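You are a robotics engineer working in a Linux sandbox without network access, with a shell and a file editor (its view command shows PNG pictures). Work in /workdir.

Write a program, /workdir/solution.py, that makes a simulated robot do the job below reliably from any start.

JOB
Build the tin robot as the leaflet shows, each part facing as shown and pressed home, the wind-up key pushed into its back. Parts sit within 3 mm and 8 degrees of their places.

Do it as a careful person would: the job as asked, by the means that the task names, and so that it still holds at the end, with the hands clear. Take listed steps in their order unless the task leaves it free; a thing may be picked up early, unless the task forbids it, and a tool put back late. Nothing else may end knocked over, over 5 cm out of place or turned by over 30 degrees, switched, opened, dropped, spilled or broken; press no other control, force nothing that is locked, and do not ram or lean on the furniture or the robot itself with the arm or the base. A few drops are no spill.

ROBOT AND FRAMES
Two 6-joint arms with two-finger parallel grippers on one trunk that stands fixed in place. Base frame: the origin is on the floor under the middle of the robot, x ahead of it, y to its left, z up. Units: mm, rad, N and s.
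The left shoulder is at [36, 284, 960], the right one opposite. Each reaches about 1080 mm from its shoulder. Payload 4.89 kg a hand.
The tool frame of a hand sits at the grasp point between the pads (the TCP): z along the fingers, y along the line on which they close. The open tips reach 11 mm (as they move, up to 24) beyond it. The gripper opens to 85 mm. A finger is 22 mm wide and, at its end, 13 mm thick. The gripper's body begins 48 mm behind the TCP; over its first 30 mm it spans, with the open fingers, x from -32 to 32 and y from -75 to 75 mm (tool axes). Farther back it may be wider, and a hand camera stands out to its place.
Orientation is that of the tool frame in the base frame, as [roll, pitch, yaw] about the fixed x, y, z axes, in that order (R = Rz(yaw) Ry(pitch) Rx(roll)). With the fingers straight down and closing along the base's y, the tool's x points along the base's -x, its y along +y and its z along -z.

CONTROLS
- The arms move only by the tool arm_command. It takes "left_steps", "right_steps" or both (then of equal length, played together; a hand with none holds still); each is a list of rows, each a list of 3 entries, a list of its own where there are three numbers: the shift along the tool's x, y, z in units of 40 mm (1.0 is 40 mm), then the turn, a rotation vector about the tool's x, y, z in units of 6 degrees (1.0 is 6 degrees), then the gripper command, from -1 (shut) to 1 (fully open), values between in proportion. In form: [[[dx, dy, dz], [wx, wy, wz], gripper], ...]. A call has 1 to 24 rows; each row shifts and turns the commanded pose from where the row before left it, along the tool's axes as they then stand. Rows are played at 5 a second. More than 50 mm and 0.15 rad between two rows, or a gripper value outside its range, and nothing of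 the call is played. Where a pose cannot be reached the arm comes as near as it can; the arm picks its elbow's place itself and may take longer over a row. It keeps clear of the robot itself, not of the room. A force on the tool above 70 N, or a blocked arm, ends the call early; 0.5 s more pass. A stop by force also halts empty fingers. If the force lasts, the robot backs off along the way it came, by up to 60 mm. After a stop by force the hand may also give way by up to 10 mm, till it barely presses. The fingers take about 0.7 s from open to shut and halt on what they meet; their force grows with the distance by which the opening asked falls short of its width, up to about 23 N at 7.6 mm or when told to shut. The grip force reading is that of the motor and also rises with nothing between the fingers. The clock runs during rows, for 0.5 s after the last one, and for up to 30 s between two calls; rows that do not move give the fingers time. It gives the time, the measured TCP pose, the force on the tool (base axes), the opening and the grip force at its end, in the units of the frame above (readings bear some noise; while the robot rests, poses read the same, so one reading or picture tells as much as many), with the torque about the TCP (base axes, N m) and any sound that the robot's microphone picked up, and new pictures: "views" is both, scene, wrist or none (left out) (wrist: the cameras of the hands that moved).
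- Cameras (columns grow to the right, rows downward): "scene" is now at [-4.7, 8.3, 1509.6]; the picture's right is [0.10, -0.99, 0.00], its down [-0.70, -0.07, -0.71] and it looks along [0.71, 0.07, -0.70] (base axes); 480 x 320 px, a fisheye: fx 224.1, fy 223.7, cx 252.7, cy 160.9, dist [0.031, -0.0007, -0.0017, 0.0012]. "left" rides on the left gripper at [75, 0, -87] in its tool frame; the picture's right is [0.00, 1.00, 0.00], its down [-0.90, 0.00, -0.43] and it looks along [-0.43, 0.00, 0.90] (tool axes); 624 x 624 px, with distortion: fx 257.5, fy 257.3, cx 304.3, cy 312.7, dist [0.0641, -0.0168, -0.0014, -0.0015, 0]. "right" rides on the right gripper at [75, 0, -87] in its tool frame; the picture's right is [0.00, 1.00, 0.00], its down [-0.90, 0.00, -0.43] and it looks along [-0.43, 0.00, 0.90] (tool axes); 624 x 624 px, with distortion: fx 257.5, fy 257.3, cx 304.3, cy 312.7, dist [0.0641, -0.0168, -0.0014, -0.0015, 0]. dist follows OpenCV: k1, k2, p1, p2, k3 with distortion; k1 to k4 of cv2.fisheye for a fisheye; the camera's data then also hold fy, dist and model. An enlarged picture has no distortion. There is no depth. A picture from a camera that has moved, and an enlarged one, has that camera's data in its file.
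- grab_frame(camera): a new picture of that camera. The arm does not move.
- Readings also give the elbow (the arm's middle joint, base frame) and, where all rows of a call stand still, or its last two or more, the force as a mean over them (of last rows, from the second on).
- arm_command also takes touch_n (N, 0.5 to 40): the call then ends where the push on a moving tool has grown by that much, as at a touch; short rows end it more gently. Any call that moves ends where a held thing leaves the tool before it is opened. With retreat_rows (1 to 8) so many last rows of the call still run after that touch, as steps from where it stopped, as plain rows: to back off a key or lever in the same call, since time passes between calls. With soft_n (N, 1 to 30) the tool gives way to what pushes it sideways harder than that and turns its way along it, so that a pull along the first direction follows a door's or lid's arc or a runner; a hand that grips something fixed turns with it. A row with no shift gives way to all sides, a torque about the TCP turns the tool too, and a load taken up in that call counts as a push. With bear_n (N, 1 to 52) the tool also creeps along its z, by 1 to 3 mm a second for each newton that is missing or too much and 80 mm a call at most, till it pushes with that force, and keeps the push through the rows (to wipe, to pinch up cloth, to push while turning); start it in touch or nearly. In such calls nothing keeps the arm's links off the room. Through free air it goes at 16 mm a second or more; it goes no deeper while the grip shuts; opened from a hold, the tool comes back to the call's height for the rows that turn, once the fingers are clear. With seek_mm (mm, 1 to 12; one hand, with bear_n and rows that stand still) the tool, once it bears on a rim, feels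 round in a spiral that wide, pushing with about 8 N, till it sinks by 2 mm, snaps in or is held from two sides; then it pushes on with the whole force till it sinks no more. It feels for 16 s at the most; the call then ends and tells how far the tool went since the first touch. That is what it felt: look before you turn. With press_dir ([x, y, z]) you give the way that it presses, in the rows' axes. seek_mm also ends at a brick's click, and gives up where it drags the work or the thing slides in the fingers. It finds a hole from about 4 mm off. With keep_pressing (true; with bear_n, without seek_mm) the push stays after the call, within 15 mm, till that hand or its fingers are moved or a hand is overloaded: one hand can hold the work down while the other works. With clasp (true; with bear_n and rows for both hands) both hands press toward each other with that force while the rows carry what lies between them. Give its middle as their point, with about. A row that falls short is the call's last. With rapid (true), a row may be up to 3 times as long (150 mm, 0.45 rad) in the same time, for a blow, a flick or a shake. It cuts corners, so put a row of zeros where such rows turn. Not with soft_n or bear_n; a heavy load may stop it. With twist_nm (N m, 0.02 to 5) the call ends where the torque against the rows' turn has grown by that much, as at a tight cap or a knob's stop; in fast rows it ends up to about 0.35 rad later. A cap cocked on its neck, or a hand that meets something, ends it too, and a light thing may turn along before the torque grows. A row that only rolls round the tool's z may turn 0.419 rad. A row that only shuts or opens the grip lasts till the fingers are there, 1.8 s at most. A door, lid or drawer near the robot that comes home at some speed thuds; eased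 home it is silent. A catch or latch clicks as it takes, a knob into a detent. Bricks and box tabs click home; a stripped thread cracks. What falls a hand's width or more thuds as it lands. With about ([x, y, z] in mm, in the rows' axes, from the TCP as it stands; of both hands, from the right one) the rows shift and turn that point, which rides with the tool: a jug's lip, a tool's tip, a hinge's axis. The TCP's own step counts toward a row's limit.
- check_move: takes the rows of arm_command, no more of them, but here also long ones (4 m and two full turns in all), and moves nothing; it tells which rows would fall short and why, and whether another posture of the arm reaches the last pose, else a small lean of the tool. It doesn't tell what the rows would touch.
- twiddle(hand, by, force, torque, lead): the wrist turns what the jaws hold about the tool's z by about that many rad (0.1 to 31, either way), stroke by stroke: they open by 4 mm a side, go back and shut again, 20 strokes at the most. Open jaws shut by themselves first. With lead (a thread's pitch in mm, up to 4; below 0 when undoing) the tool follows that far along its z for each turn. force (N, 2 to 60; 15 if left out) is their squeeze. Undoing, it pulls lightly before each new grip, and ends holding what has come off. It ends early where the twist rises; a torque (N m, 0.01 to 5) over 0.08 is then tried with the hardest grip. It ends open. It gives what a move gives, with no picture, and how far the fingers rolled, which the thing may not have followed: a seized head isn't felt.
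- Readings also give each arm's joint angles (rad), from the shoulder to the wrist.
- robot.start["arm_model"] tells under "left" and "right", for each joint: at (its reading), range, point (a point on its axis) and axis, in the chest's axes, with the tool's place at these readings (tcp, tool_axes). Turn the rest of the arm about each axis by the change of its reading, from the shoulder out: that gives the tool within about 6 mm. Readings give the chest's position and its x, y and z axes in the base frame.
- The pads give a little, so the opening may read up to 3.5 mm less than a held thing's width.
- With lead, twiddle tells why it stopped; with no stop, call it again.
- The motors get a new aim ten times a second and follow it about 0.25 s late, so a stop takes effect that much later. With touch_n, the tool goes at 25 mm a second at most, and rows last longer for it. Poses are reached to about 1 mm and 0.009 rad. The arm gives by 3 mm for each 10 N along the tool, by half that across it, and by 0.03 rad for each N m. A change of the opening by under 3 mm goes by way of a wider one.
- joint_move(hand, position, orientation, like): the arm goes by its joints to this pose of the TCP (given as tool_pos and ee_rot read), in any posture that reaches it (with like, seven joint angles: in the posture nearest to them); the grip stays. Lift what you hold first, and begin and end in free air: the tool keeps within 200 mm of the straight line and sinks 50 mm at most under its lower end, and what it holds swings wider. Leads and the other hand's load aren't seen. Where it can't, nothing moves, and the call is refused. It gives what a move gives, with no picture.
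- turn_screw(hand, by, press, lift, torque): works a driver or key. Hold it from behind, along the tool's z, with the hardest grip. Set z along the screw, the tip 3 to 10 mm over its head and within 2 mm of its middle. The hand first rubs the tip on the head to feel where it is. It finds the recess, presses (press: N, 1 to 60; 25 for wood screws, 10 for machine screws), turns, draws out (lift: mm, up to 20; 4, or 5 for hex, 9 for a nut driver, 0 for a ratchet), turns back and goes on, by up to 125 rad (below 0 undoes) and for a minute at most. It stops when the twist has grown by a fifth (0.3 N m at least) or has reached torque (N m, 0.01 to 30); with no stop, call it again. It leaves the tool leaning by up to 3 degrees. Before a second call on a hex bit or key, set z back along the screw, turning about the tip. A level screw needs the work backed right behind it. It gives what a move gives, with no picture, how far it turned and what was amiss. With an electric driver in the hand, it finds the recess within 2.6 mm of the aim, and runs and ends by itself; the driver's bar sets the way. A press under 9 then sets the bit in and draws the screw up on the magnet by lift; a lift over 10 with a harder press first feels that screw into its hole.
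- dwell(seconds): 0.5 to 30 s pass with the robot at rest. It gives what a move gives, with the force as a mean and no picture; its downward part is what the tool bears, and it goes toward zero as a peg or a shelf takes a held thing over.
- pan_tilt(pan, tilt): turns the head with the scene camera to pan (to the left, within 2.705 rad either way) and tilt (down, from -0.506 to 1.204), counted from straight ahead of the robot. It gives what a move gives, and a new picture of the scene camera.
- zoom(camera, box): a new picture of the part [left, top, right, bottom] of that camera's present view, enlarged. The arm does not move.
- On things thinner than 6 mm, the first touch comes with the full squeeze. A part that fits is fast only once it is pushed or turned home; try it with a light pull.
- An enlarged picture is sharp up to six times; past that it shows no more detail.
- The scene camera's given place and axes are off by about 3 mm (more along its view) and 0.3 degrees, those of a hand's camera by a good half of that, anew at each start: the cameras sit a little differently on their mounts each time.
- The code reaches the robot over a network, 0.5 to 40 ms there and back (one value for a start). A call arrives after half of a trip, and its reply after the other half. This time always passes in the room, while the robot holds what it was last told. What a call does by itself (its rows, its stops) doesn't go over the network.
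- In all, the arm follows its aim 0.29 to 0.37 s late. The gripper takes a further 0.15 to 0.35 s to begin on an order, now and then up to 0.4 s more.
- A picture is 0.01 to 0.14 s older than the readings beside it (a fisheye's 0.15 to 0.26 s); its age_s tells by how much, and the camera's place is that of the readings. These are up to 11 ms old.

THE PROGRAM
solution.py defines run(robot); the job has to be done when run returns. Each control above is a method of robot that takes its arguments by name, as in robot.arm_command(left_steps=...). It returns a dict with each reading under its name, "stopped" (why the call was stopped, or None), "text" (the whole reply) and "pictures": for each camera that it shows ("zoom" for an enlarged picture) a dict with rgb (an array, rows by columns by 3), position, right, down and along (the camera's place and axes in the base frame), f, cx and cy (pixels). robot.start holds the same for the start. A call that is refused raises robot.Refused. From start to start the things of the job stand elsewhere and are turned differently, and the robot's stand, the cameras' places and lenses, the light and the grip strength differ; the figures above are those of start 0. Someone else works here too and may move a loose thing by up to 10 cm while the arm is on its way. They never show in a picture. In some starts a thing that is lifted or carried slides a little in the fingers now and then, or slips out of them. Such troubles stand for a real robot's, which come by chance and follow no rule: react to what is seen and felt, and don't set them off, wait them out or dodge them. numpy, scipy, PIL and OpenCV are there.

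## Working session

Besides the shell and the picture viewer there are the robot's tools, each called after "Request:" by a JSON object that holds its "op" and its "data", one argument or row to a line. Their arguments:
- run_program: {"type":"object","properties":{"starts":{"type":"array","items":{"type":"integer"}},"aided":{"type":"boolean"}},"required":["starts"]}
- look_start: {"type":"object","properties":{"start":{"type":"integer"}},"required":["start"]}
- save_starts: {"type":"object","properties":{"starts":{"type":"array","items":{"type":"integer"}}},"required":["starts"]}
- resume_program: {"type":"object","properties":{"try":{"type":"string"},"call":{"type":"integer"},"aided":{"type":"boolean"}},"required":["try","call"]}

Start 0 reads:
time: 0.0
left_tool_pos: [620.1, 184.4, 1088.1]
left_ee_rot: [-3.142, 0.0, 3.141]
left_ft_force: [0.8, -0.6, 0.2]
left_torque: [-0.01, 0.0, 0.0]
left_grip_width: 85.0
left_grasp_force: 0.1
left_joint angles: [0.176, 0.244, 0.0, 1.433, 1.679, 1.571, 0.176]
left_elbow: [158.8, 394.2, 1371.9]
right_tool_pos: [587.7, -309.5, 1100.2]
right_ee_rot: [3.141, 0.0, -3.141]
right_ft_force: [-0.2, 0.4, -0.3]
right_torque: [0.04, -0.01, 0.0]
right_grip_width: 85.2
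right_grasp_force: 0.1
right_joint angles: [-0.045, 0.077, 0.0, 1.6, 1.677, 1.571, -0.045]
right_elbow: [93.5, -414.6, 1385.0]
chest position: [-0.0, -0.2, 959.9]
chest axes: [[1.0, 0.0, 0.0], [0.0, 1.0, 0.0], [0.0, 0.0, 1.0]]
head pan, tilt: [0.101, 0.777]
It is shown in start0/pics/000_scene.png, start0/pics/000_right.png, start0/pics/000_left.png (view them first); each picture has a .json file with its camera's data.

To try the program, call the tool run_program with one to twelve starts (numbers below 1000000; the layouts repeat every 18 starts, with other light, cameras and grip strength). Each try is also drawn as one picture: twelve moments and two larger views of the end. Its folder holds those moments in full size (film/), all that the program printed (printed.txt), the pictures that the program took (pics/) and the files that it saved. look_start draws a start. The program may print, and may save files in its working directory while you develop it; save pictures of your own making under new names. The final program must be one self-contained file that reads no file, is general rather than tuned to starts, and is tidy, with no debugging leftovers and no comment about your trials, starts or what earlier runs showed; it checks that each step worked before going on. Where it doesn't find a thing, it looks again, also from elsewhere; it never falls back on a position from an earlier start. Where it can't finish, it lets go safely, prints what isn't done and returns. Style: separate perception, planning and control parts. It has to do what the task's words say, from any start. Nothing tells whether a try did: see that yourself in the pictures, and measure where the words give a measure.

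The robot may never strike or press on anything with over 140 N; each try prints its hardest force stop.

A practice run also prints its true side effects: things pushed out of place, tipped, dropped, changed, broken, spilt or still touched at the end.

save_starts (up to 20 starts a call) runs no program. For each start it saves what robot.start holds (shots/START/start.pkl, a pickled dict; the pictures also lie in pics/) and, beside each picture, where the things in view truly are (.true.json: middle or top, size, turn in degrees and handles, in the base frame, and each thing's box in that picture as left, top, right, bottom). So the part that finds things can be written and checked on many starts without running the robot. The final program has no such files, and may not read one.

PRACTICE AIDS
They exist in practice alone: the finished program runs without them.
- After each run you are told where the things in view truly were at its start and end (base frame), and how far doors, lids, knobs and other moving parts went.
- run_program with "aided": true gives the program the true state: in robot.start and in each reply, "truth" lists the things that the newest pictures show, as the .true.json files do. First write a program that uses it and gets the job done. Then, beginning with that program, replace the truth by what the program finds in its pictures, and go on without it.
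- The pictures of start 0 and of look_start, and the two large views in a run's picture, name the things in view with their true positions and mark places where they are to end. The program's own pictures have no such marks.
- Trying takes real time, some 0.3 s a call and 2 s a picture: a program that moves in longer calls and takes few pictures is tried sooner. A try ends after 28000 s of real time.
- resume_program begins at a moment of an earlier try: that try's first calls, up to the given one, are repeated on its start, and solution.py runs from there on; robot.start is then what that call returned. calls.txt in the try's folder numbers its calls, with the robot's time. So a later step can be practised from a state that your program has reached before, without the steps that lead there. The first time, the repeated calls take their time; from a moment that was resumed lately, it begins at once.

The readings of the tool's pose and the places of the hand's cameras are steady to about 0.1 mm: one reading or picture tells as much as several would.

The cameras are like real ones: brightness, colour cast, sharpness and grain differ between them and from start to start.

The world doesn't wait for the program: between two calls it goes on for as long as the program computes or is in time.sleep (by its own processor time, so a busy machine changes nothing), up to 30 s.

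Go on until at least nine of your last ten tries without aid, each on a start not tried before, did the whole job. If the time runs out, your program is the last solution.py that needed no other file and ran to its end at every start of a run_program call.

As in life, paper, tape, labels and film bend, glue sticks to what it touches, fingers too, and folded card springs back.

```bash
cd /workdir; ls -laR . | head -50; cat start0/pics/*.json; nproc; free -g; python3 -c "import cv2, scipy, numpy; print(cv2.__version__, scipy.__version__, numpy.__version__)"; pip list 2>/dev/null
```

```text
.:
total 16
drwxr-xr-x  4 agent agent 4096 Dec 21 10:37 .
drwxr-xr-x 22 root  root  4096 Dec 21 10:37 ..
drwxr-xr-x  2 agent agent 4096 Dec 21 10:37 pics
drwxr-xr-x  3 agent agent 4096 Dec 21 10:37 start0

./pics:
total 8
drwxr-xr-x 2 agent agent 4096 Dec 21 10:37 .
drwxr-xr-x 4 agent agent 4096 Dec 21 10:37 ..

./start0:
total 12
drwxr-xr-x 3 agent agent 4096 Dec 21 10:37 .
drwxr-xr-x 4 agent agent 4096 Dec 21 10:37 ..
drwxr-xr-x 2 agent agent 4096 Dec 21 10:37 pics

./start0/pics:
total 1156
drwxr-xr-x 2 agent agent   4096 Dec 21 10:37 .
drwxr-xr-x 3 agent agent   4096 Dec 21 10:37 ..
-rw-r--r-- 1 agent agent    274 Jan  1  1970 000_left.json
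-rw-r--r-- 1 agent agent 481247 Jan  1  1970 000_left.png
-rw-r--r-- 1 agent agent    276 Jan  1  1970 000_right.json
-rw-r--r-- 1 agent agent 462847 Jan  1  1970 000_right.png
-rw-r--r-- 1 agent agent    268 Jan  1  1970 000_scene.json
-rw-r--r-- 1 agent agent 215141 Jan  1  1970 000_scene.png
{"position": [544.3, 184.9, 1175.2], "right": [0.0015, 1.0, -0.0008], "down": [0.9023, -0.001, 0.4311], "along": [0.4311, -0.0014, -0.9023], "f": 257.5, "cx": 304.3, "cy": 312.7, "fy": 257.3, "dist": [0.0641, -0.0168, -0.0014, -0.0015, 0], "model": "radial", "age_s": 0.032}{"position": [512.7, -308.9, 1187.4], "right": [0.0016, 1.0, -0.0008], "down": [0.9021, -0.0011, 0.4314], "along": [0.4314, -0.0014, -0.9021], "f": 257.5, "cx": 304.3, "cy": 312.7, "fy": 257.3, "dist": [0.0641, -0.0168, -0.0014, -0.0015, 0], "model": "radial", "age_s": 0.033}{"position": [-4.7, 8.3, 1509.6], "right": [0.1018, -0.9948, 0.0], "down": [-0.6978, -0.0714, -0.7127], "along": [0.709, 0.0725, -0.7015], "f": 224.1, "cx": 252.7, "cy": 160.9, "fy": 223.7, "dist": [0.031, -0.0007, -0.0017, 0.0012], "model": "fisheye", "age_s": 0.201}2
               total        used        free      shared  buff/cache   available
Mem:               3           0           3           0           0           3
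Swap:              0           0           0
4.12.0 1.16.1 2.3.5
```

View /workdir/start0/pics/000_scene.png

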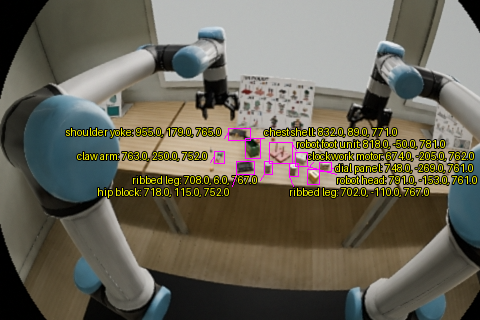

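View /workdir/start0/pics/000_right.png

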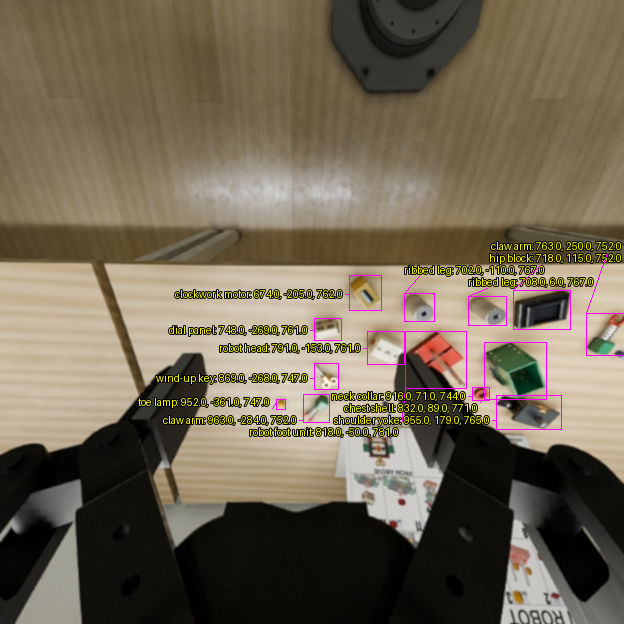

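View /workdir/start0/pics/000_left.png

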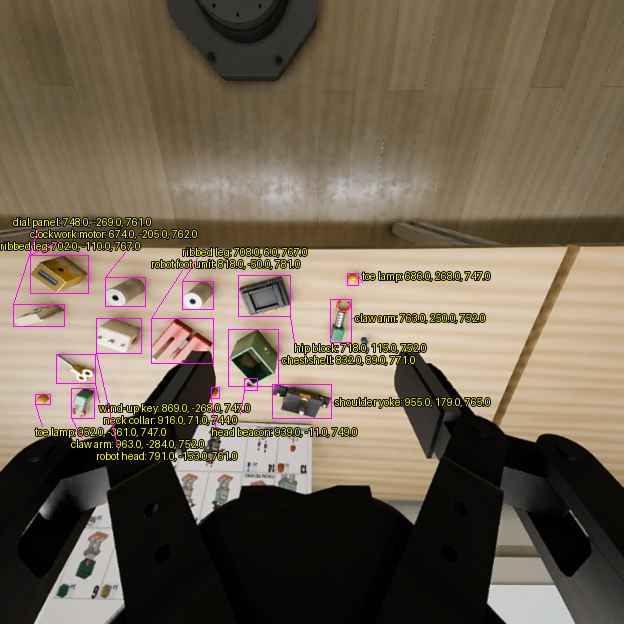

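Request:
{"op": "save_starts", "data": {
  "starts": [0,1,2,3,4,5,6,7,8,9,10,11,12,13,14,15,16,17]
}}

```text
shots/0: start.pkl, pics/000_scene.true.json, pics/000_right.true.json, pics/000_left.true.json
shots/1: start.pkl, pics/000_scene.true.json, pics/000_right.true.json, pics/000_left.true.json
shots/2: start.pkl, pics/000_scene.true.json, pics/000_right.true.json, pics/000_left.true.json
shots/3: start.pkl, pics/000_scene.true.json, pics/000_right.true.json, pics/000_left.true.json
shots/4: start.pkl, pics/000_scene.true.json, pics/000_right.true.json, pics/000_left.true.json
shots/5: start.pkl, pics/000_scene.true.json, pics/000_right.true.json, pics/000_left.true.json
shots/6: start.pkl, pics/000_scene.true.json, pics/000_right.true.json, pics/000_left.true.json
shots/7: start.pkl, pics/000_scene.true.json, pics/000_right.true.json, pics/000_left.true.json
shots/8: start.pkl, pics/000_scene.true.json, pics/000_right.true.json, pics/000_left.true.json
shots/9: start.pkl, pics/000_scene.true.json, pics/000_right.true.json, pics/000_left.true.json
shots/10: start.pkl, pics/000_scene.true.json, pics/000_right.true.json, pics/000_left.true.json
shots/11: start.pkl, pics/000_scene.true.json, pics/000_right.true.json, pics/000_left.true.json
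shots/12: start.pkl, pics/000_scene.true.json, pics/000_right.true.json, pics/000_left.true.json
shots/13: start.pkl, pics/000_scene.true.json, pics/000_right.true.json, pics/000_left.true.json
shots/14: start.pkl, pics/000_scene.true.json, pics/000_right.true.json, pics/000_left.true.json
shots/15: start.pkl, pics/000_scene.true.json, pics/000_right.true.json, pics/000_left.true.json
shots/16: start.pkl, pics/000_scene.true.json, pics/000_right.true.json, pics/000_left.true.json
shots/17: start.pkl, pics/000_scene.true.json, pics/000_right.true.json, pics/000_left.true.json
```

Request:
{"op": "look_start", "data": {
  "start": 1
}}

```text
time: 0.0
left_tool_pos: [553.3, 285.4, 1099.0]
left_ee_rot: [3.142, 0.0, 3.141]
left_ft_force: [-0.5, -0.1, -0.8]
left_torque: [0.03, 0.0, 0.01]
left_grip_width: 85.3
left_grasp_force: 0.1
left_joint angles: [0.002, 0.009, 0.0, 1.674, 1.682, 1.571, 0.002]
left_elbow: [63.5, 415.0, 1384.2]
right_tool_pos: [564.0, -281.5, 1081.8]
right_ee_rot: [3.141, 0.0, 3.142]
right_ft_force: [0.0, 0.7, 0.6]
right_torque: [0.01, 0.02, -0.02]
right_grip_width: 85.0
right_grasp_force: 0.2
right_joint angles: [0.009, 0.042, 0.0, 1.684, 1.726, 1.571, 0.009]
right_elbow: [80.7, -413.6, 1386.4]
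chest position: [0.1, 0.0, 960.1]
chest axes: [[1.0, 0.0, 0.0], [0.0, 1.0, 0.0], [0.0, 0.0, 1.0]]
head pan, tilt: [-0.035, 0.784]
pictures: runs/002_start1/pics/000_scene.png, runs/002_start1/pics/000_right.png, runs/002_start1/pics/000_left.png
```

```bash
cd /workdir; cat shots/0/pics/000_left.true.json; echo; python3 -c "
import pickle
d=pickle.load(open('shots/0/start.pkl','rb'))
for k,v in d.items():
    if k!='pictures': print(k, repr(v))
for k,v in d['pictures'].items(): print(k, {a:b for a,b in v.items() if a!='rgb'})
"
```

```text
{"time_s": 0.0, "things": [{"name": "robot foot unit", "centre": [818.0, -50.0, 781.0], "size": [82.0, 76.0, 82.0], "yaw": 47.0, "tilt": 0, "foot_top_z": [740.0, 822.0], "box": [151, 318, 213, 363]}, {"name": "ribbed leg", "centre": [708.0, 6.0, 767.0], "size": [30.0, 29.0, 54.0], "yaw": 41.0, "tilt": 0, "foot_top_z": [740.0, 794.0], "box": [182, 281, 213, 309]}, {"name": "ribbed leg", "centre": [702.0, -110.0, 767.0], "size": [30.0, 29.0, 54.0], "yaw": 178.0, "tilt": 0, "foot_top_z": [740.0, 794.0], "box": [105, 277, 145, 306]}, {"name": "clockwork motor", "centre": [674.0, -205.0, 762.0], "size": [40.0, 28.0, 44.0], "yaw": 41.0, "tilt": 0, "foot_top_z": [740.0, 784.0], "box": [30, 255, 88, 293]}, {"name": "dial panel", "centre": [748.0, -269.0, 761.0], "size": [48.0, 14.0, 42.0], "yaw": -76.0, "tilt": 0, "foot_top_z": [740.0, 782.0], "box": [13, 304, 64, 326]}, {"name": "wind-up key", "centre": [869.0, -268.0, 747.0], "size": [37.0, 68.0, 14.0], "yaw": -54.0, "tilt": 0, "foot_top_z": [740.0, 754.0], "box": [56, 354, 95, 383]}, {"name": "neck collar", "centre": [916.0, 71.0, 744.0], "size": [27.0, 27.0, 9.0], "yaw": -17.0, "tilt": 0, "foot_top_z": [740.0, 749.0], "box": [244, 378, 257, 390]}, {"name": "toe lamp", "centre": [686.0, 268.0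, 747.0], "size": [18.0, 18.0, 14.0], "yaw": 19.0, "tilt": 0, "foot_top_z": [740.0, 754.0], "box": [347, 273, 358, 285]}, {"name": "toe lamp", "centre": [952.0, -361.0, 747.0], "size": [18.0, 18.0, 14.0], "yaw": 169.0, "tilt": 0, "foot_top_z": [740.0, 754.0], "box": [35, 394, 50, 404]}, {"name": "hip block", "centre": [718.0, 115.0, 752.0], "size": [78.0, 57.0, 24.0], "yaw": 106.0, "tilt": 0, "foot_top_z": [740.0, 764.0], "box": [238, 275, 290, 316]}, {"name": "chest shell", "centre": [832.0, 89.0, 771.0], "size": [70.0, 57.0, 62.0], "yaw": 32.0, "tilt": 0, "foot_top_z": [740.0, 802.0], "box": [228, 329, 278, 386]}, {"name": "shoulder yoke", "centre": [955.0, 179.0, 765.0], "size": [128.0, 50.0, 51.0], "yaw": -108.0, "tilt": 0, "foot_top_z": [740.0, 791.0], "box": [272, 384, 331, 418]}, {"name": "claw arm", "centre": [763.0, 250.0, 752.0], "size": [27.0, 80.0, 24.0], "yaw": -99.0, "tilt": 0, "foot_top_z": [740.0, 764.0], "box": [330, 299, 351, 342]}, {"name": "claw arm", "centre": [963.0, -284.0, 752.0], "size": [27.0, 80.0, 24.0], "yaw": 58.0, "tilt": 0, "foot_top_z": [740.0, 764.0], "box": [71, 388, 94, 418]}, {"name": "robot head", "centre": [791.0, -153.0, 761.0], "size": [52.0, 40.0, 43.0], "yaw": 63.0, "tilt": 0, "foot_top_z": [740.0, 783.0], "box": [96, 318, 141, 353]}, {"name": "head beacon", "centre": [939.0, -11.0, 749.0], "size": [20.0, 20.0, 19.0], "yaw": -36.0, "tilt": 0, "foot_top_z": [740.0, 759.0], "box": [211, 387, 219, 398]}]}
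stopped None
text 'time: 0.0\nleft_tool_pos: [620.1, 184.4, 1088.1]\nleft_ee_rot: [-3.142, 0.0, 3.141]\nleft_ft_force: [0.8, -0.6, 0.2]\nleft_torque: [-0.01, 0.0, 0.0]\nleft_grip_width: 85.0\nleft_grasp_force: 0.1\nleft_joint angles: [0.176, 0.244, 0.0, 1.433, 1.679, 1.571, 0.176]\nleft_elbow: [158.8, 394.2, 1371.9]\nright_tool_pos: [587.7, -309.5, 1100.2]\nright_ee_rot: [3.141, 0.0, -3.141]\nright_ft_force: [-0.2, 0.4, -0.3]\nright_torque: [0.04, -0.01, 0.0]\nright_grip_width: 85.2\nright_grasp_force: 0.1\nright_joint angles: [-0.045, 0.077, 0.0, 1.6, 1.677, 1.571, -0.045]\nright_elbow: [93.5, -414.6, 1385.0]\nchest position: [-0.0, -0.2, 959.9]\nchest axes: [[1.0, 0.0, 0.0], [0.0, 1.0, 0.0], [0.0, 0.0, 1.0]]\nhead pan, tilt: [0.101, 0.777]'
time 0.0
left_tool_pos [620.1, 184.4, 1088.1]
left_ee_rot [-3.142, 0.0, 3.141]
left_ft_force [0.8, -0.6, 0.2]
left_torque [-0.01, 0.0, 0.0]
left_grip_width 85.0
left_grasp_force 0.1
left_joint angles [0.176, 0.244, 0.0, 1.433, 1.679, 1.571, 0.176]
left_elbow [158.8, 394.2, 1371.9]
right_tool_pos [587.7, -309.5, 1100.2]
right_ee_rot [3.141, 0.0, -3.141]
right_ft_force [-0.2, 0.4, -0.3]
right_torque [0.04, -0.01, 0.0]
right_grip_width 85.2
right_grasp_force 0.1
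right_joint angles [-0.045, 0.077, 0.0, 1.6, 1.677, 1.571, -0.045]
right_elbow [93.5, -414.6, 1385.0]
chest position [-0.0, -0.2, 959.9]
chest axes [[1.0, 0.0, 0.0], [0.0, 1.0, 0.0], [0.0, 0.0, 1.0]]
head pan, tilt [0.101, 0.777]
arm_model {'left': {'at': [0.17558, 0.24487, 0.0, 1.43344, 1.67831, 1.5708, 0.17558], 'range': [[-2.96706, 2.96706], [-1.65806, 1.95477], [0.0, 0.0], [0.03491, 2.86234], [-1.15192, 4.76475], [-2.96706, 2.96706], [-3.05433, 3.05433]], 'point': [[60.0, 420.0, 0.0], [35.9, 284.1, 0.0], [35.9, 284.1, 0.0], [160.2, 395.1, 412.3], [543.9, 327.0, 370.3], [521.8, 202.0, 370.3], [620.2, 184.5, 270.3]], 'axis': [[0.0, 0.0, -1.0], [0.1747, 0.9846, 0.0], [0.0, 0.0, 0.0], [0.1747, 0.9846, 0.0], [-0.1747, -0.9846, 0.0], [0.9846, -0.1747, 0.0], [0.0, 0.0, 1.0]], 'slides': [False, False, False, False, False, False, False], 'tcp': [620.2, 184.5, 128.2], 'tool_axes': [[-1.0, 0.0, 0.0], [0.0, 1.0, 0.0], [0.0, 0.0, -1.0]]}, 'right': {'at': [-0.04451, 0.07627, 0.0, 1.60064, 1.67709, 1.5708, -0.04451], 'range': [[-2.96706, 2.96706], [-1.65806, 1.95477], [0.0, 0.0], [0.03491, 2.86234], [-1.15192, 4.76475], [-2.96706, 2.96706], [-3.05433, 3.05433]], 'point': [[60.0, -420.0, 0.0], [66.2, -282.1, 0.0], [66.2, -282.1, 0.0], [92.7, -414.5, 423.8], [482.1, -431.8, 382.2], [487.7, -304.9, 382.2], [587.7, -309.4, 282.2]], 'axis': [[0.0, 0.0, 1.0], [0.0445, 0.999, 0.0], [0.0, 0.0, 0.0], [0.0445, 0.999, 0.0], [-0.0445, -0.999, 0.0], [-0.999, 0.0445, -0.0001], [0.0001, -0.0001, -1.0]], 'slides': [False, False, False, False, False, False, False], 'tcp': [587.7, -309.4, 140.2], 'tool_axes': [[-1.0, 0.0, -0.0001], [0.0, 1.0, -0.0001], [0.0001, -0.0001, -1.0]]}}
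scene {'position': array([  -4.7,    8.3, 1509.6]), 'right': array([ 0.1018, -0.9948,  0.    ]), 'down': array([-0.6978, -0.0714, -0.7127]), 'along': array([ 0.709 ,  0.0725, -0.7015]), 'f': 224.1, 'cx': 252.7, 'cy': 160.9, 'fy': 223.7, 'dist': array([ 0.031 , -0.0007, -0.0017,  0.0012]), 'model': 'fisheye', 'age_s': 0.201}
right {'position': array([ 512.7, -308.9, 1187.4]), 'right': array([ 1.6e-03,  1.0e+00, -8.0e-04]), 'down': array([ 0.9021, -0.0011,  0.4314]), 'along': array([ 0.4314, -0.0014, -0.9021]), 'f': 257.5, 'cx': 304.3, 'cy': 312.7, 'fy': 257.3, 'dist': array([ 0.0641, -0.0168, -0.0014, -0.0015,  0.    ]), 'model': 'radial', 'age_s': 0.033}
left {'position': array([ 544.3,  184.9, 1175.2]), 'right': array([ 1.5e-03,  1.0e+00, -8.0e-04]), 'down': array([ 0.9023, -0.001 ,  0.4311]), 'along': array([ 0.4311, -0.0014, -0.9023]), 'f': 257.5, 'cx': 304.3, 'cy': 312.7, 'fy': 257.3, 'dist': array([ 0.0641, -0.0168, -0.0014, -0.0015,  0.    ]), 'model': 'radial', 'age_s': 0.032}
```

View /workdir/runs/002_start1/pics/000_scene.png

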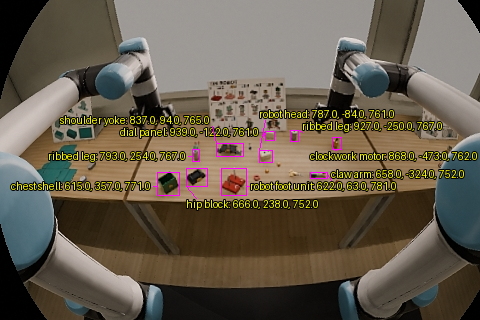

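View /workdir/runs/002_start1/pics/000_left.png

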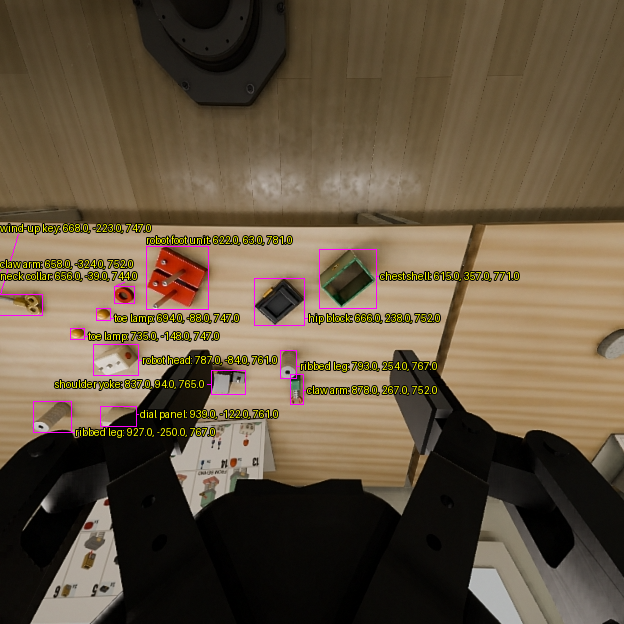

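```bash
cd /workdir; cat > truth.py <<'E'
import json,glob
def things(s):
    out=[]
    for c in ['scene','left','right']:
        for t in json.load(open(f'/workdir/shots/{s}/pics/000_{c}.true.json'))['things']:
            if not any(o['name']==t['name'] and o['centre']==t['centre'] for o in out): out.append(t)
    return sorted(out,key=lambda t:t['name'])
if __name__=='__main__':
    for s in range(18):
        T=things(s)
        print(s,len(T))
        print('  '+'; '.join(f"{t['name']} {t['centre'][0]:.0f},{t['centre'][1]:.0f} y{t['yaw']:.0f}"+(f" TILT{t['tilt']}" if t['tilt'] else '') for t in T))
    import collections
    S=collections.defaultdict(set)
    for s in range(18):
        for t in things(s): S[t['name']].add((tuple(t['size']),tuple(t['foot_top_z']),tuple(k for k in t if k not in('name','centre','size','yaw','tilt','foot_top_z','box'))))
    for k,v in S.items(): print(k,v)
E
python3 truth.py
cat > solution.py <<'E'
import numpy as np
def run(robot):
    r=robot.zoom(camera='scene',box=[230,65,325,135])
    print(r['text'])
    r=robot.zoom(camera='scene',box=[238,72,280,102])
    r=robot.zoom(camera='scene',box=[275,72,320,102])
    r=robot.zoom(camera='scene',box=[238,98,280,130])
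    r=robot.zoom(camera='scene',box=[275,98,320,130])
    r=robot.zoom(camera='scene',box=[200,120,340,200])
    print({k:v for k,v in r['pictures']['zoom'].items() if k!='rgb'}, r['pictures']['zoom']['rgb'].shape)
    r=robot.zoom(camera='left',box=[100,270,300,420])
    print({k:v for k,v in r['pictures']['zoom'].items() if k!='rgb'}, r['pictures']['zoom']['rgb'].shape)
    print(r['text'])
E
```

```text
0 16
  chest shell 832,89 y32; claw arm 763,250 y-99; claw arm 963,-284 y58; clockwork motor 674,-205 y41; dial panel 748,-269 y-76; head beacon 939,-11 y-36; hip block 718,115 y106; neck collar 916,71 y-17; ribbed leg 708,6 y41; ribbed leg 702,-110 y178; robot foot unit 818,-50 y47; robot head 791,-153 y63; shoulder yoke 955,179 y-108; toe lamp 686,268 y19; toe lamp 952,-361 y169; wind-up key 869,-268 y-54
1 16
  chest shell 615,357 y133; claw arm 878,267 y91; claw arm 658,-324 y-1; clockwork motor 868,-473 y150; dial panel 939,-122 y79; head beacon 611,-406 y25; hip block 666,238 y-47; neck collar 656,-39 y80; ribbed leg 793,254 y-172; ribbed leg 927,-250 y156; robot foot unit 622,63 y-31; robot head 787,-84 y111; shoulder yoke 837,94 y-101; toe lamp 694,-88 y-74; toe lamp 735,-148 y42; wind-up key 668,-223 y-16
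2 16
  chest shell 802,211 y102; claw arm 965,223 y136; claw arm 732,-349 y81; clockwork motor 699,-78 y-96; dial panel 1012,-387 y152; head beacon 758,-184 y-63; hip block 701,81 y120; neck collar 878,85 y121; ribbed leg 751,-288 y125; ribbed leg 766,-129 y-84; robot foot unit 896,-233 y-20; robot head 849,-12 y169; shoulder yoke 980,-96 y-89; toe lamp 965,119 y170; toe lamp 820,-454 y-40; wind-up key 846,-121 y-176
3 16
  aerial 958,303 y-57; chest shell 897,201 y9; claw arm 874,451 y-76; claw arm 951,-109 y-149; clockwork motor 762,-152 y-35; dial panel 690,-149 y-87; hip block 768,309 y-171; neck collar 780,179 y-61; ribbed leg 713,500 y170; ribbed leg 966,-239 y0; robot foot unit 826,58 y-175; robot head 796,-60 y-179; shoulder yoke 705,65 y-77; toe lamp 878,-62 y-45; toe lamp 780,127 y156; wind-up key 710,-290 y-26
4 16
  chest shell 815,225 y-143; claw arm 924,194 y93; claw arm 855,-293 y-113; clockwork motor 921,-375 y162; dial panel 806,-402 y32; head beacon 898,-238 y95; hip block 653,276 y19; neck collar 699,-46 y30; ribbed leg 646,64 y155; ribbed leg 727,-177 y163; robot foot unit 807,95 y-117; robot head 618,-50 y176; shoulder yoke 923,42 y-99; toe lamp 664,-255 y60; toe lamp 698,65 y-120; wind-up key 825,-27 y98
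5 16
  chest shell 663,71 y-51; claw arm 861,411 y16; claw arm 867,-167 y8; clockwork motor 736,-30 y167; dial panel 659,-77 y52; head beacon 1029,-339 y-121; hip block 851,240 y-165; neck collar 816,-74 y-97; ribbed leg 788,-207 y-94; ribbed leg 900,-313 y-136; robot foot unit 785,61 y1; robot head 722,201 y173; shoulder yoke 711,346 y-124; toe lamp 930,254 y-127; toe lamp 855,35 y169; wind-up key 827,-319 y30
6 16
  chest shell 649,236 y119; claw arm 739,319 y0; claw arm 967,-329 y88; clockwork motor 896,-104 y-159; dial panel 916,-395 y-42; head beacon 841,-414 y-34; hip block 838,157 y146; neck collar 796,-164 y88; ribbed leg 938,340 y-16; ribbed leg 856,-11 y35; robot foot unit 696,100 y65; robot head 757,-58 y27; shoulder yoke 647,-134 y-82; toe lamp 775,4 y104; toe lamp 760,-320 y89; wind-up key 767,-436 y146
7 16
  chest shell 576,190 y-104; claw arm 654,322 y71; claw arm 864,-305 y-96; clockwork motor 815,-52 y-39; dial panel 598,-308 y17; head beacon 661,-215 y178; hip block 732,183 y53; neck collar 561,-208 y-150; ribbed leg 798,33 y43; ribbed leg 590,16 y135; robot foot unit 669,-95 y67; robot head 788,-128 y116; shoulder yoke 895,66 y92; toe lamp 721,-275 y75; toe lamp 937,-137 y2; wind-up key 723,-383 y38
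8 16
  chest shell 782,285 y8; claw arm 922,402 y-84; claw arm 785,-173 y175; clockwork motor 671,-347 y36; dial panel 886,-356 y106; head beacon 855,-268 y63; hip block 633,222 y84; neck collar 629,-58 y79; ribbed leg 711,199 y32; ribbed leg 755,23 y-31; robot foot unit 929,41 y-88; robot head 837,-51 y34; shoulder yoke 878,255 y100; toe lamp 732,-217 y65; toe lamp 727,-160 y176; wind-up key 709,-92 y179
9 16
  chest shell 640,178 y156; claw arm 826,483 y58; claw arm 950,-66 y162; clockwork motor 754,-82 y46; dial panel 828,-185 y-52; head beacon 792,-245 y-179; hip block 658,473 y170; neck collar 820,-371 y-101; ribbed leg 692,268 y-149; ribbed leg 923,48 y-127; robot foot unit 807,344 y-88; robot head 786,180 y152; shoulder yoke 883,164 y-103; toe lamp 963,161 y-42; toe lamp 837,-41 y13; wind-up key 663,65 y104
10 16
  chest shell 713,-16 y-57; claw arm 788,239 y-163; claw arm 951,-387 y114; clockwork motor 639,-166 y-142; dial panel 827,-395 y-78; head beacon 664,-333 y-69; hip block 817,364 y-138; neck collar 773,-439 y-71; ribbed leg 979,16 y107; ribbed leg 719,-388 y35; robot foot unit 784,-163 y-92; robot head 910,-283 y-170; shoulder yoke 829,60 y92; toe lamp 858,-127 y29; toe lamp 628,46 y0; wind-up key 796,-282 y-83
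11 16
  chest shell 969,252 y65; claw arm 724,78 y91; claw arm 733,-210 y-5; clockwork motor 895,-220 y-168; dial panel 919,-357 y-140; head beacon 708,-291 y32; hip block 973,411 y64; neck collar 681,-234 y9; ribbed leg 799,270 y-162; ribbed leg 1080,-339 y-145; robot foot unit 762,-28 y160; robot head 946,-126 y-126; shoulder yoke 865,106 y-56; toe lamp 749,169 y-79; toe lamp 844,-324 y-71; wind-up key 817,-167 y53
12 16
  chest shell 976,249 y-153; claw arm 898,391 y82; claw arm 954,-184 y9; clockwork motor 761,-215 y-16; dial panel 787,-325 y-83; head beacon 795,111 y-149; hip block 802,295 y-69; neck collar 686,-363 y-39; ribbed leg 662,183 y3; ribbed leg 920,-57 y-170; robot foot unit 718,14 y103; robot head 817,1 y76; shoulder yoke 904,65 y111; toe lamp 683,291 y-12; toe lamp 684,-265 y134; wind-up key 753,-105 y106
13 16
  chest shell 803,255 y-46; claw arm 819,349 y-120; claw arm 965,-199 y48; clockwork motor 847,-310 y12; dial panel 674,-112 y22; head beacon 723,-49 y101; hip block 675,156 y-157; neck collar 628,-215 y158; ribbed leg 660,34 y-45; ribbed leg 904,57 y-152; robot foot unit 807,-25 y55; robot head 915,-66 y26; shoulder yoke 929,171 y66; toe lamp 700,368 y3; toe lamp 803,-115 y38; wind-up key 733,-215 y43
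14 16
  chest shell 906,429 y44; claw arm 697,345 y-94; claw arm 672,-284 y119; clockwork motor 856,-85 y-112; dial panel 946,-137 y153; head beacon 740,-74 y141; hip block 756,246 y68; neck collar 649,266 y-138; ribbed leg 826,-17 y-39; ribbed leg 773,-22 y98; robot foot unit 757,108 y-155; robot head 886,85 y-28; shoulder yoke 875,216 y96; toe lamp 807,355 y9; toe lamp 664,-192 y-125; wind-up key 648,131 y151
15 16
  chest shell 780,128 y17; claw arm 803,-93 y-22; claw arm 773,-373 y89; clockwork motor 726,-296 y-157; dial panel 801,-471 y162; head beacon 871,-308 y-104; hip block 664,144 y-106; neck collar 681,-499 y-145; ribbed leg 666,32 y-108; ribbed leg 874,-39 y136; robot foot unit 670,-194 y-61; robot head 663,-42 y0; shoulder yoke 892,122 y73; toe lamp 567,-88 y-104; toe lamp 582,-236 y91; wind-up key 646,-297 y61
16 16
  chest shell 857,303 y-38; claw arm 660,50 y-12; claw arm 646,-442 y41; clockwork motor 847,-128 y129; dial panel 978,-355 y0; head beacon 709,-300 y-67; hip block 974,194 y146; neck collar 858,-219 y-124; ribbed leg 747,143 y-66; ribbed leg 874,-294 y174; robot foot unit 758,-119 y73; robot head 963,-147 y-162; shoulder yoke 907,14 y-125; toe lamp 704,265 y179; toe lamp 766,-295 y-106; wind-up key 621,-235 y-7
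17 16
  chest shell 874,-14 y-98; claw arm 667,432 y42; claw arm 1057,-292 y95; clockwork motor 867,-300 y-176; dial panel 803,-66 y-129; head beacon 926,-308 y-155; hip block 704,82 y-12; neck collar 933,-260 y12; ribbed leg 870,326 y-130; ribbed leg 690,-330 y-59; robot foot unit 837,-179 y-173; robot head 676,-218 y-86; shoulder yoke 853,209 y-72; toe lamp 809,-6 y157; toe lamp 824,70 y56; wind-up key 693,-38 y13
chest shell {((70.0, 57.0, 62.0), (740.0, 802.0), ())}
claw arm {((27.0, 80.0, 24.0), (740.0, 764.0), ())}
clockwork motor {((40.0, 28.0, 44.0), (740.0, 784.0), ())}
dial panel {((48.0, 14.0, 42.0), (740.0, 782.0), ())}
head beacon {((20.0, 20.0, 19.0), (740.0, 759.0), ())}
hip block {((78.0, 57.0, 24.0), (740.0, 764.0), ())}
neck collar {((27.0, 27.0, 9.0), (740.0, 749.0), ())}
ribbed leg {((30.0, 29.0, 54.0), (740.0, 794.0), ())}
robot foot unit {((82.0, 76.0, 82.0), (740.0, 822.0), ())}
robot head {((52.0, 40.0, 43.0), (740.0, 783.0), ())}
shoulder yoke {((128.0, 50.0, 51.0), (740.0, 791.0), ())}
toe lamp {((18.0, 18.0, 14.0), (740.0, 754.0), ())}
wind-up key {((37.0, 68.0, 14.0), (740.0, 754.0), ())}
aerial {((12.0, 12.0, 37.0), (740.0, 777.0), ())}
```

Request:
{"op": "run_program", "data": {
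  "starts": [0]
}}

```text
start 0: the program ran to its end; ended at 0 s after 7 calls; force stops 0; side effects: none; picture: runs/003_start0/film.png
truly, at the start (base frame, mm): robot foot unit middle [818.0, -50.0, 781.0], turned 47.0 degrees; ribbed leg middle [708.0, 6.0, 767.0], turned 41.0 degrees; ribbed leg middle [702.0, -110.0, 767.0], turned 178.0 degrees; clockwork motor middle [674.0, -205.0, 762.0], turned 41.0 degrees; dial panel middle [748.0, -269.0, 761.0], turned -76.0 degrees; wind-up key middle [869.0, -268.0, 747.0], turned -54.0 degrees; neck collar middle [916.0, 71.0, 744.0], turned -17.0 degrees; toe lamp middle [686.0, 268.0, 747.0], turned 19.0 degrees; toe lamp middle [952.0, -361.0, 747.0], turned 169.0 degrees; hip block middle [718.0, 115.0, 752.0], turned 106.0 degrees; chest shell middle [832.0, 89.0, 771.0], turned 32.0 degrees; shoulder yoke middle [955.0, 179.0, 765.0], turned -108.0 degrees; claw arm middle [763.0, 250.0, 752.0], turned -99.0 degrees; claw arm middle [963.0, -284.0, 752.0], turned 58.0 degrees; robot head middle [791.0, -153.0, 761.0], turned 63.0 degrees; head beacon middle [939.0, -11.0, 749.0], turned -36.0 degrees
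truly, at the end (base frame, mm): robot foot unit middle [818.0, -50.0, 781.0], turned 47.0 degrees; ribbed leg middle [708.0, 6.0, 767.0], turned 41.0 degrees; ribbed leg middle [702.0, -110.0, 767.0], turned 178.0 degrees; clockwork motor middle [674.0, -205.0, 762.0], turned 41.0 degrees; dial panel middle [748.0, -269.0, 761.0], turned -76.0 degrees; wind-up key middle [869.0, -268.0, 747.0], turned -54.0 degrees; neck collar middle [916.0, 71.0, 744.0], turned -17.0 degrees; toe lamp middle [686.0, 268.0, 747.0], turned 19.0 degrees; toe lamp middle [952.0, -361.0, 747.0], turned 169.0 degrees; hip block middle [718.0, 115.0, 752.0], turned 106.0 degrees; chest shell middle [832.0, 89.0, 771.0], turned 32.0 degrees; shoulder yoke middle [955.0, 179.0, 765.0], turned -108.0 degrees; claw arm middle [763.0, 250.0, 752.0], turned -99.0 degrees; claw arm middle [963.0, -284.0, 752.0], turned 58.0 degrees; robot head middle [791.0, -153.0, 761.0], turned 63.0 degrees; head beacon middle [939.0, -11.0, 749.0], turned -36.0 degrees
4.64 times; it has an f, cx and cy of its own
{'position': array([  -4.7,    8.3, 1509.6]), 'right': array([ 0.1018, -0.9948,  0.    ]), 'down': array([-0.6978, -0.0714, -0.7127]), 'along': array([ 0.709 ,  0.0725, -0.7015]), 'f': 733.2, 'cx': 176.9, 'cy': 242.9, 'age_s': 0.221} (480, 480, 3)
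{'position': array([ 544.3,  184.9, 1175.1]), 'right': array([ 0.0015,  1.    , -0.0012]), 'down': array([ 9.023e-01, -8.000e-04,  4.311e-01]), 'along': array([ 0.4311, -0.0018, -0.9023]), 'f': 832.3, 'cx': 637.4, 'cy': 208.8, 'age_s': 0.039} (624, 624, 3)
3.23 times; it has an f, cx and cy of its own
```

```bash
cd /workdir; ls -R runs/003_start0; cat runs/003_start0/calls.txt; cd runs/003_start0/pics; python3 -c "
import cv2,glob,numpy as np
f=sorted(glob.glob('*zoom*.png'))
print(f)
I=[cv2.imread(x) for x in f]
a=np.vstack([np.hstack(I[1:3]),np.hstack(I[3:5])])
cv2.imwrite('/tmp/a.png',a)
"
```

```text
runs/003_start0:
calls.txt
film
film.png
pics
printed.txt
solution.py

runs/003_start0/film:
00_0s.png
01_0s.png
02_0s.png
03_0s.png
04_0s.png
05_0s.png
06_0s.png
07_0s.png
08_0s.png
09_0s.png
10_0s.png
11_0s.png

runs/003_start0/pics:
000_left.json
000_left.png
000_right.json
000_right.png
000_scene.json
000_scene.png
001_zoom.json
001_zoom.png
002_zoom.json
002_zoom.png
003_zoom.json
003_zoom.png
004_zoom.json
004_zoom.png
005_zoom.json
005_zoom.png
006_zoom.json
006_zoom.png
007_zoom.json
007_zoom.png
1 0.1 s zoom
2 0.1 s zoom
3 0.1 s zoom
4 0.1 s zoom
5 0.1 s zoom
6 0.1 s zoom
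7 0.1 s zoom
['001_zoom.png', '002_zoom.png', '003_zoom.png', '004_zoom.png', '005_zoom.png', '006_zoom.png', '007_zoom.png']
```

View /tmp/a.png

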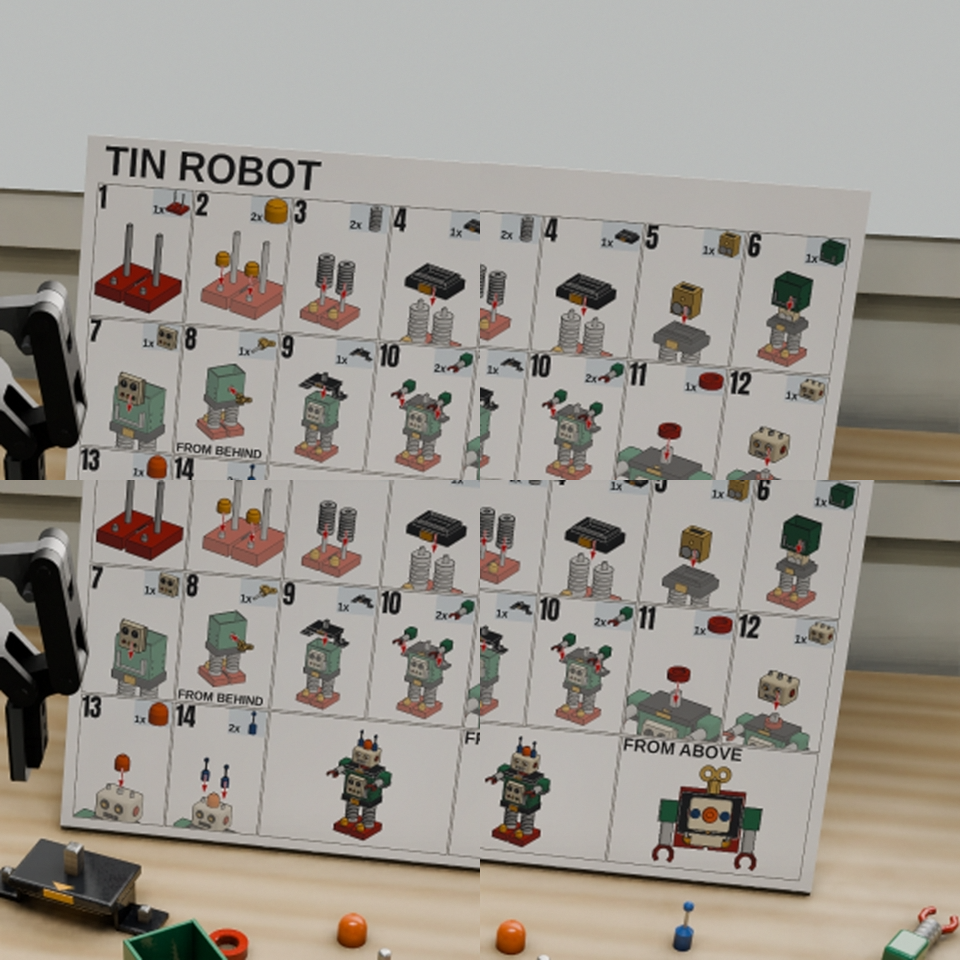

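View /workdir/runs/003_start0/film.png

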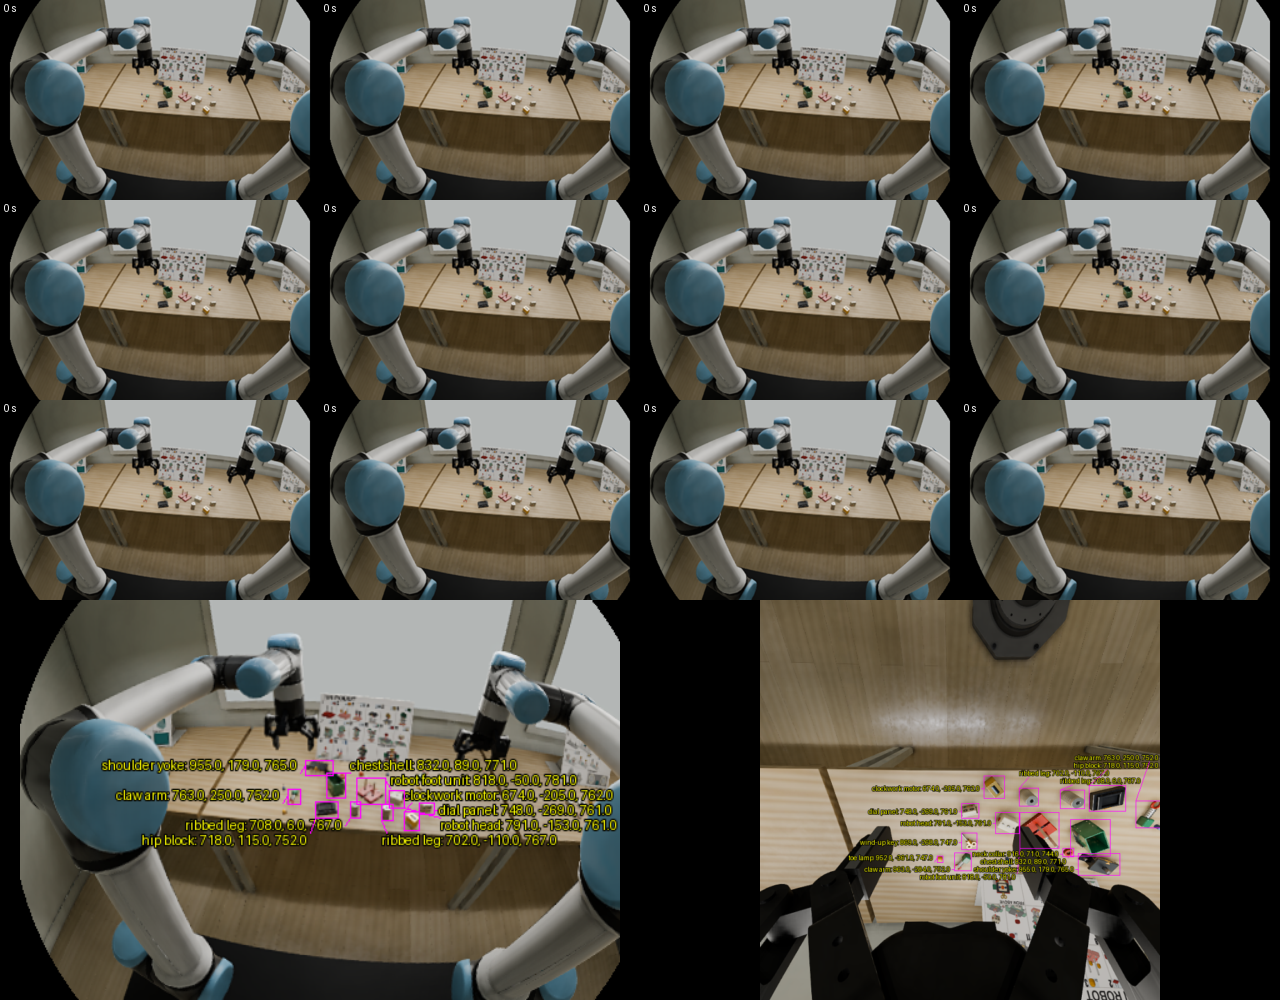

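```bash
cd /workdir; python3 -c "
import pickle,numpy as np
for s in range(18):
    d=pickle.load(open(f'shots/{s}/start.pkl','rb'))
    p=d['pictures']
    print(s,d['chest position'],d['left_tool_pos'],d['right_tool_pos'],d['head pan, tilt'],p['scene']['f'],p['left']['f'],p['left']['cx'],p['left']['cy'],p['right']['f'],p['left']['rgb'].shape,p['scene']['rgb'].shape, p['left']['dist'][:2], d['arm_model']['left']['point'][0])
import cv2
I=[pickle.load(open(f'shots/{s}/start.pkl','rb'))['pictures']['scene']['rgb'][:,:,::-1] for s in range(18)]
I=[cv2.resize(i[40:230,40:440],None,fx=1,fy=1) for i in I]
cv2.imwrite('/tmp/a.png',np.vstack([np.hstack(I[k*3:k*3+3]) for k in range(6)]))
"
```

```text
0 [-0.0, -0.2, 959.9] [620.1, 184.4, 1088.1] [587.7, -309.5, 1100.2] [0.101, 0.777] 224.1 257.5 304.3 312.7 257.5 (624, 624, 3) (320, 480, 3) [ 0.0641 -0.0168] [60.0, 420.0, 0.0]
1 [0.1, 0.0, 960.1] [553.3, 285.4, 1099.0] [564.0, -281.5, 1081.8] [-0.035, 0.784] 224.1 257.5 304.3 312.7 257.5 (624, 624, 3) (320, 480, 3) [ 0.0641 -0.0168] [60.0, 420.0, 0.0]
2 [-0.1, -0.0, 960.1] [576.3, 160.7, 1054.9] [503.3, -350.5, 1063.7] [-0.206, 0.775] 224.1 257.5 304.3 312.7 257.5 (624, 624, 3) (320, 480, 3) [ 0.0641 -0.0168] [60.0, 420.0, 0.0]
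3 [0.1, -0.1, 960.1] [520.1, 336.6, 1005.9] [646.2, -136.8, 1028.7] [0.143, 0.719] 224.1 257.5 304.3 312.7 257.5 (624, 624, 3) (320, 480, 3) [ 0.0641 -0.0168] [60.0, 420.0, 0.0]
4 [-0.1, -0.0, 960.2] [596.8, 342.9, 1063.2] [724.8, -334.0, 1005.7] [-0.281, 0.934] 224.1 257.5 304.3 312.7 257.5 (624, 624, 3) (320, 480, 3) [ 0.0641 -0.0168] [60.0, 420.0, 0.0]
5 [-0.1, -0.1, 960.1] [606.3, 358.9, 1051.9] [547.5, -120.0, 1061.0] [0.387, 0.965] 224.1 257.5 304.3 312.7 257.5 (624, 624, 3) (320, 480, 3) [ 0.0641 -0.0168] [60.0, 420.0, 0.0]
6 [0.1, 0.1, 960.1] [587.1, 248.6, 1067.2] [633.6, -274.2, 1011.4] [-0.087, 0.763] 224.1 257.5 304.3 312.7 257.5 (624, 624, 3) (320, 480, 3) [ 0.0641 -0.0168] [60.0, 420.0, 0.0]
7 [-0.1, -0.1, 960.1] [546.5, 125.5, 1025.0] [670.2, -431.1, 1017.1] [0.059, 0.791] 224.1 257.5 304.3 312.7 257.5 (624, 624, 3) (320, 480, 3) [ 0.0641 -0.0168] [60.0, 420.0, 0.0]
8 [0.1, 0.0, 960.0] [571.6, 299.7, 1052.1] [623.9, -276.7, 1082.0] [0.045, 0.744] 224.1 257.5 304.3 312.7 257.5 (624, 624, 3) (320, 480, 3) [ 0.0641 -0.0168] [60.0, 420.0, 0.0]
9 [-0.1, -0.0, 960.0] [502.3, 337.5, 1081.7] [559.1, -39.3, 1005.4] [0.225, 0.808] 224.1 257.5 304.3 312.7 257.5 (624, 624, 3) (320, 480, 3) [ 0.0641 -0.0168] [60.0, 420.0, 0.0]
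10 [0.1, -0.1, 960.0] [578.0, 243.4, 1031.5] [539.7, -324.5, 1102.8] [-0.068, 0.759] 224.1 257.5 304.3 312.7 257.5 (624, 624, 3) (320, 480, 3) [ 0.0641 -0.0168] [60.0, 420.0, 0.0]
11 [0.2, 0.1, 960.0] [537.6, 157.8, 1093.8] [557.6, -279.5, 1025.8] [-0.098, 0.82] 224.1 257.5 304.3 312.7 257.5 (624, 624, 3) (320, 480, 3) [ 0.0641 -0.0168] [60.0, 420.0, 0.0]
12 [-0.0, 0.0, 960.0] [547.3, 246.1, 1078.7] [537.1, -262.7, 1080.8] [0.082, 0.77] 224.1 257.5 304.3 312.7 257.5 (624, 624, 3) (320, 480, 3) [ 0.0641 -0.0168] [60.0, 420.0, 0.0]
13 [0.1, 0.1, 960.0] [511.6, 228.5, 1098.9] [642.9, -261.2, 1104.5] [0.063, 0.763] 224.1 257.5 304.3 312.7 257.5 (624, 624, 3) (320, 480, 3) [ 0.0641 -0.0168] [60.0, 420.0, 0.0]
14 [0.1, -0.1, 960.0] [609.3, 389.6, 1008.1] [666.2, -216.3, 1062.7] [0.445, 0.848] 224.1 257.5 304.3 312.7 257.5 (624, 624, 3) (320, 480, 3) [ 0.0641 -0.0168] [60.0, 420.0, 0.0]
15 [-0.0, -0.1, 960.1] [557.6, 55.5, 1017.8] [578.7, -517.9, 1090.5] [-0.328, 0.401] 224.1 257.5 304.3 312.7 257.5 (624, 624, 3) (320, 480, 3) [ 0.0641 -0.0168] [60.0, 420.0, 0.0]
16 [0.0, -0.1, 959.9] [643.5, 64.5, 1010.8] [610.2, -421.8, 1021.5] [-0.148, 0.75] 224.1 257.5 304.3 312.7 257.5 (624, 624, 3) (320, 480, 3) [ 0.0641 -0.0168] [60.0, 420.0, 0.0]
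17 [-0.0, 0.0, 959.8] [676.8, 275.9, 1021.3] [614.6, -251.4, 1030.6] [0.37, 0.513] 224.1 257.5 304.3 312.7 257.5 (624, 624, 3) (320, 480, 3) [ 0.0641 -0.0168] [60.0, 420.0, 0.0]
```

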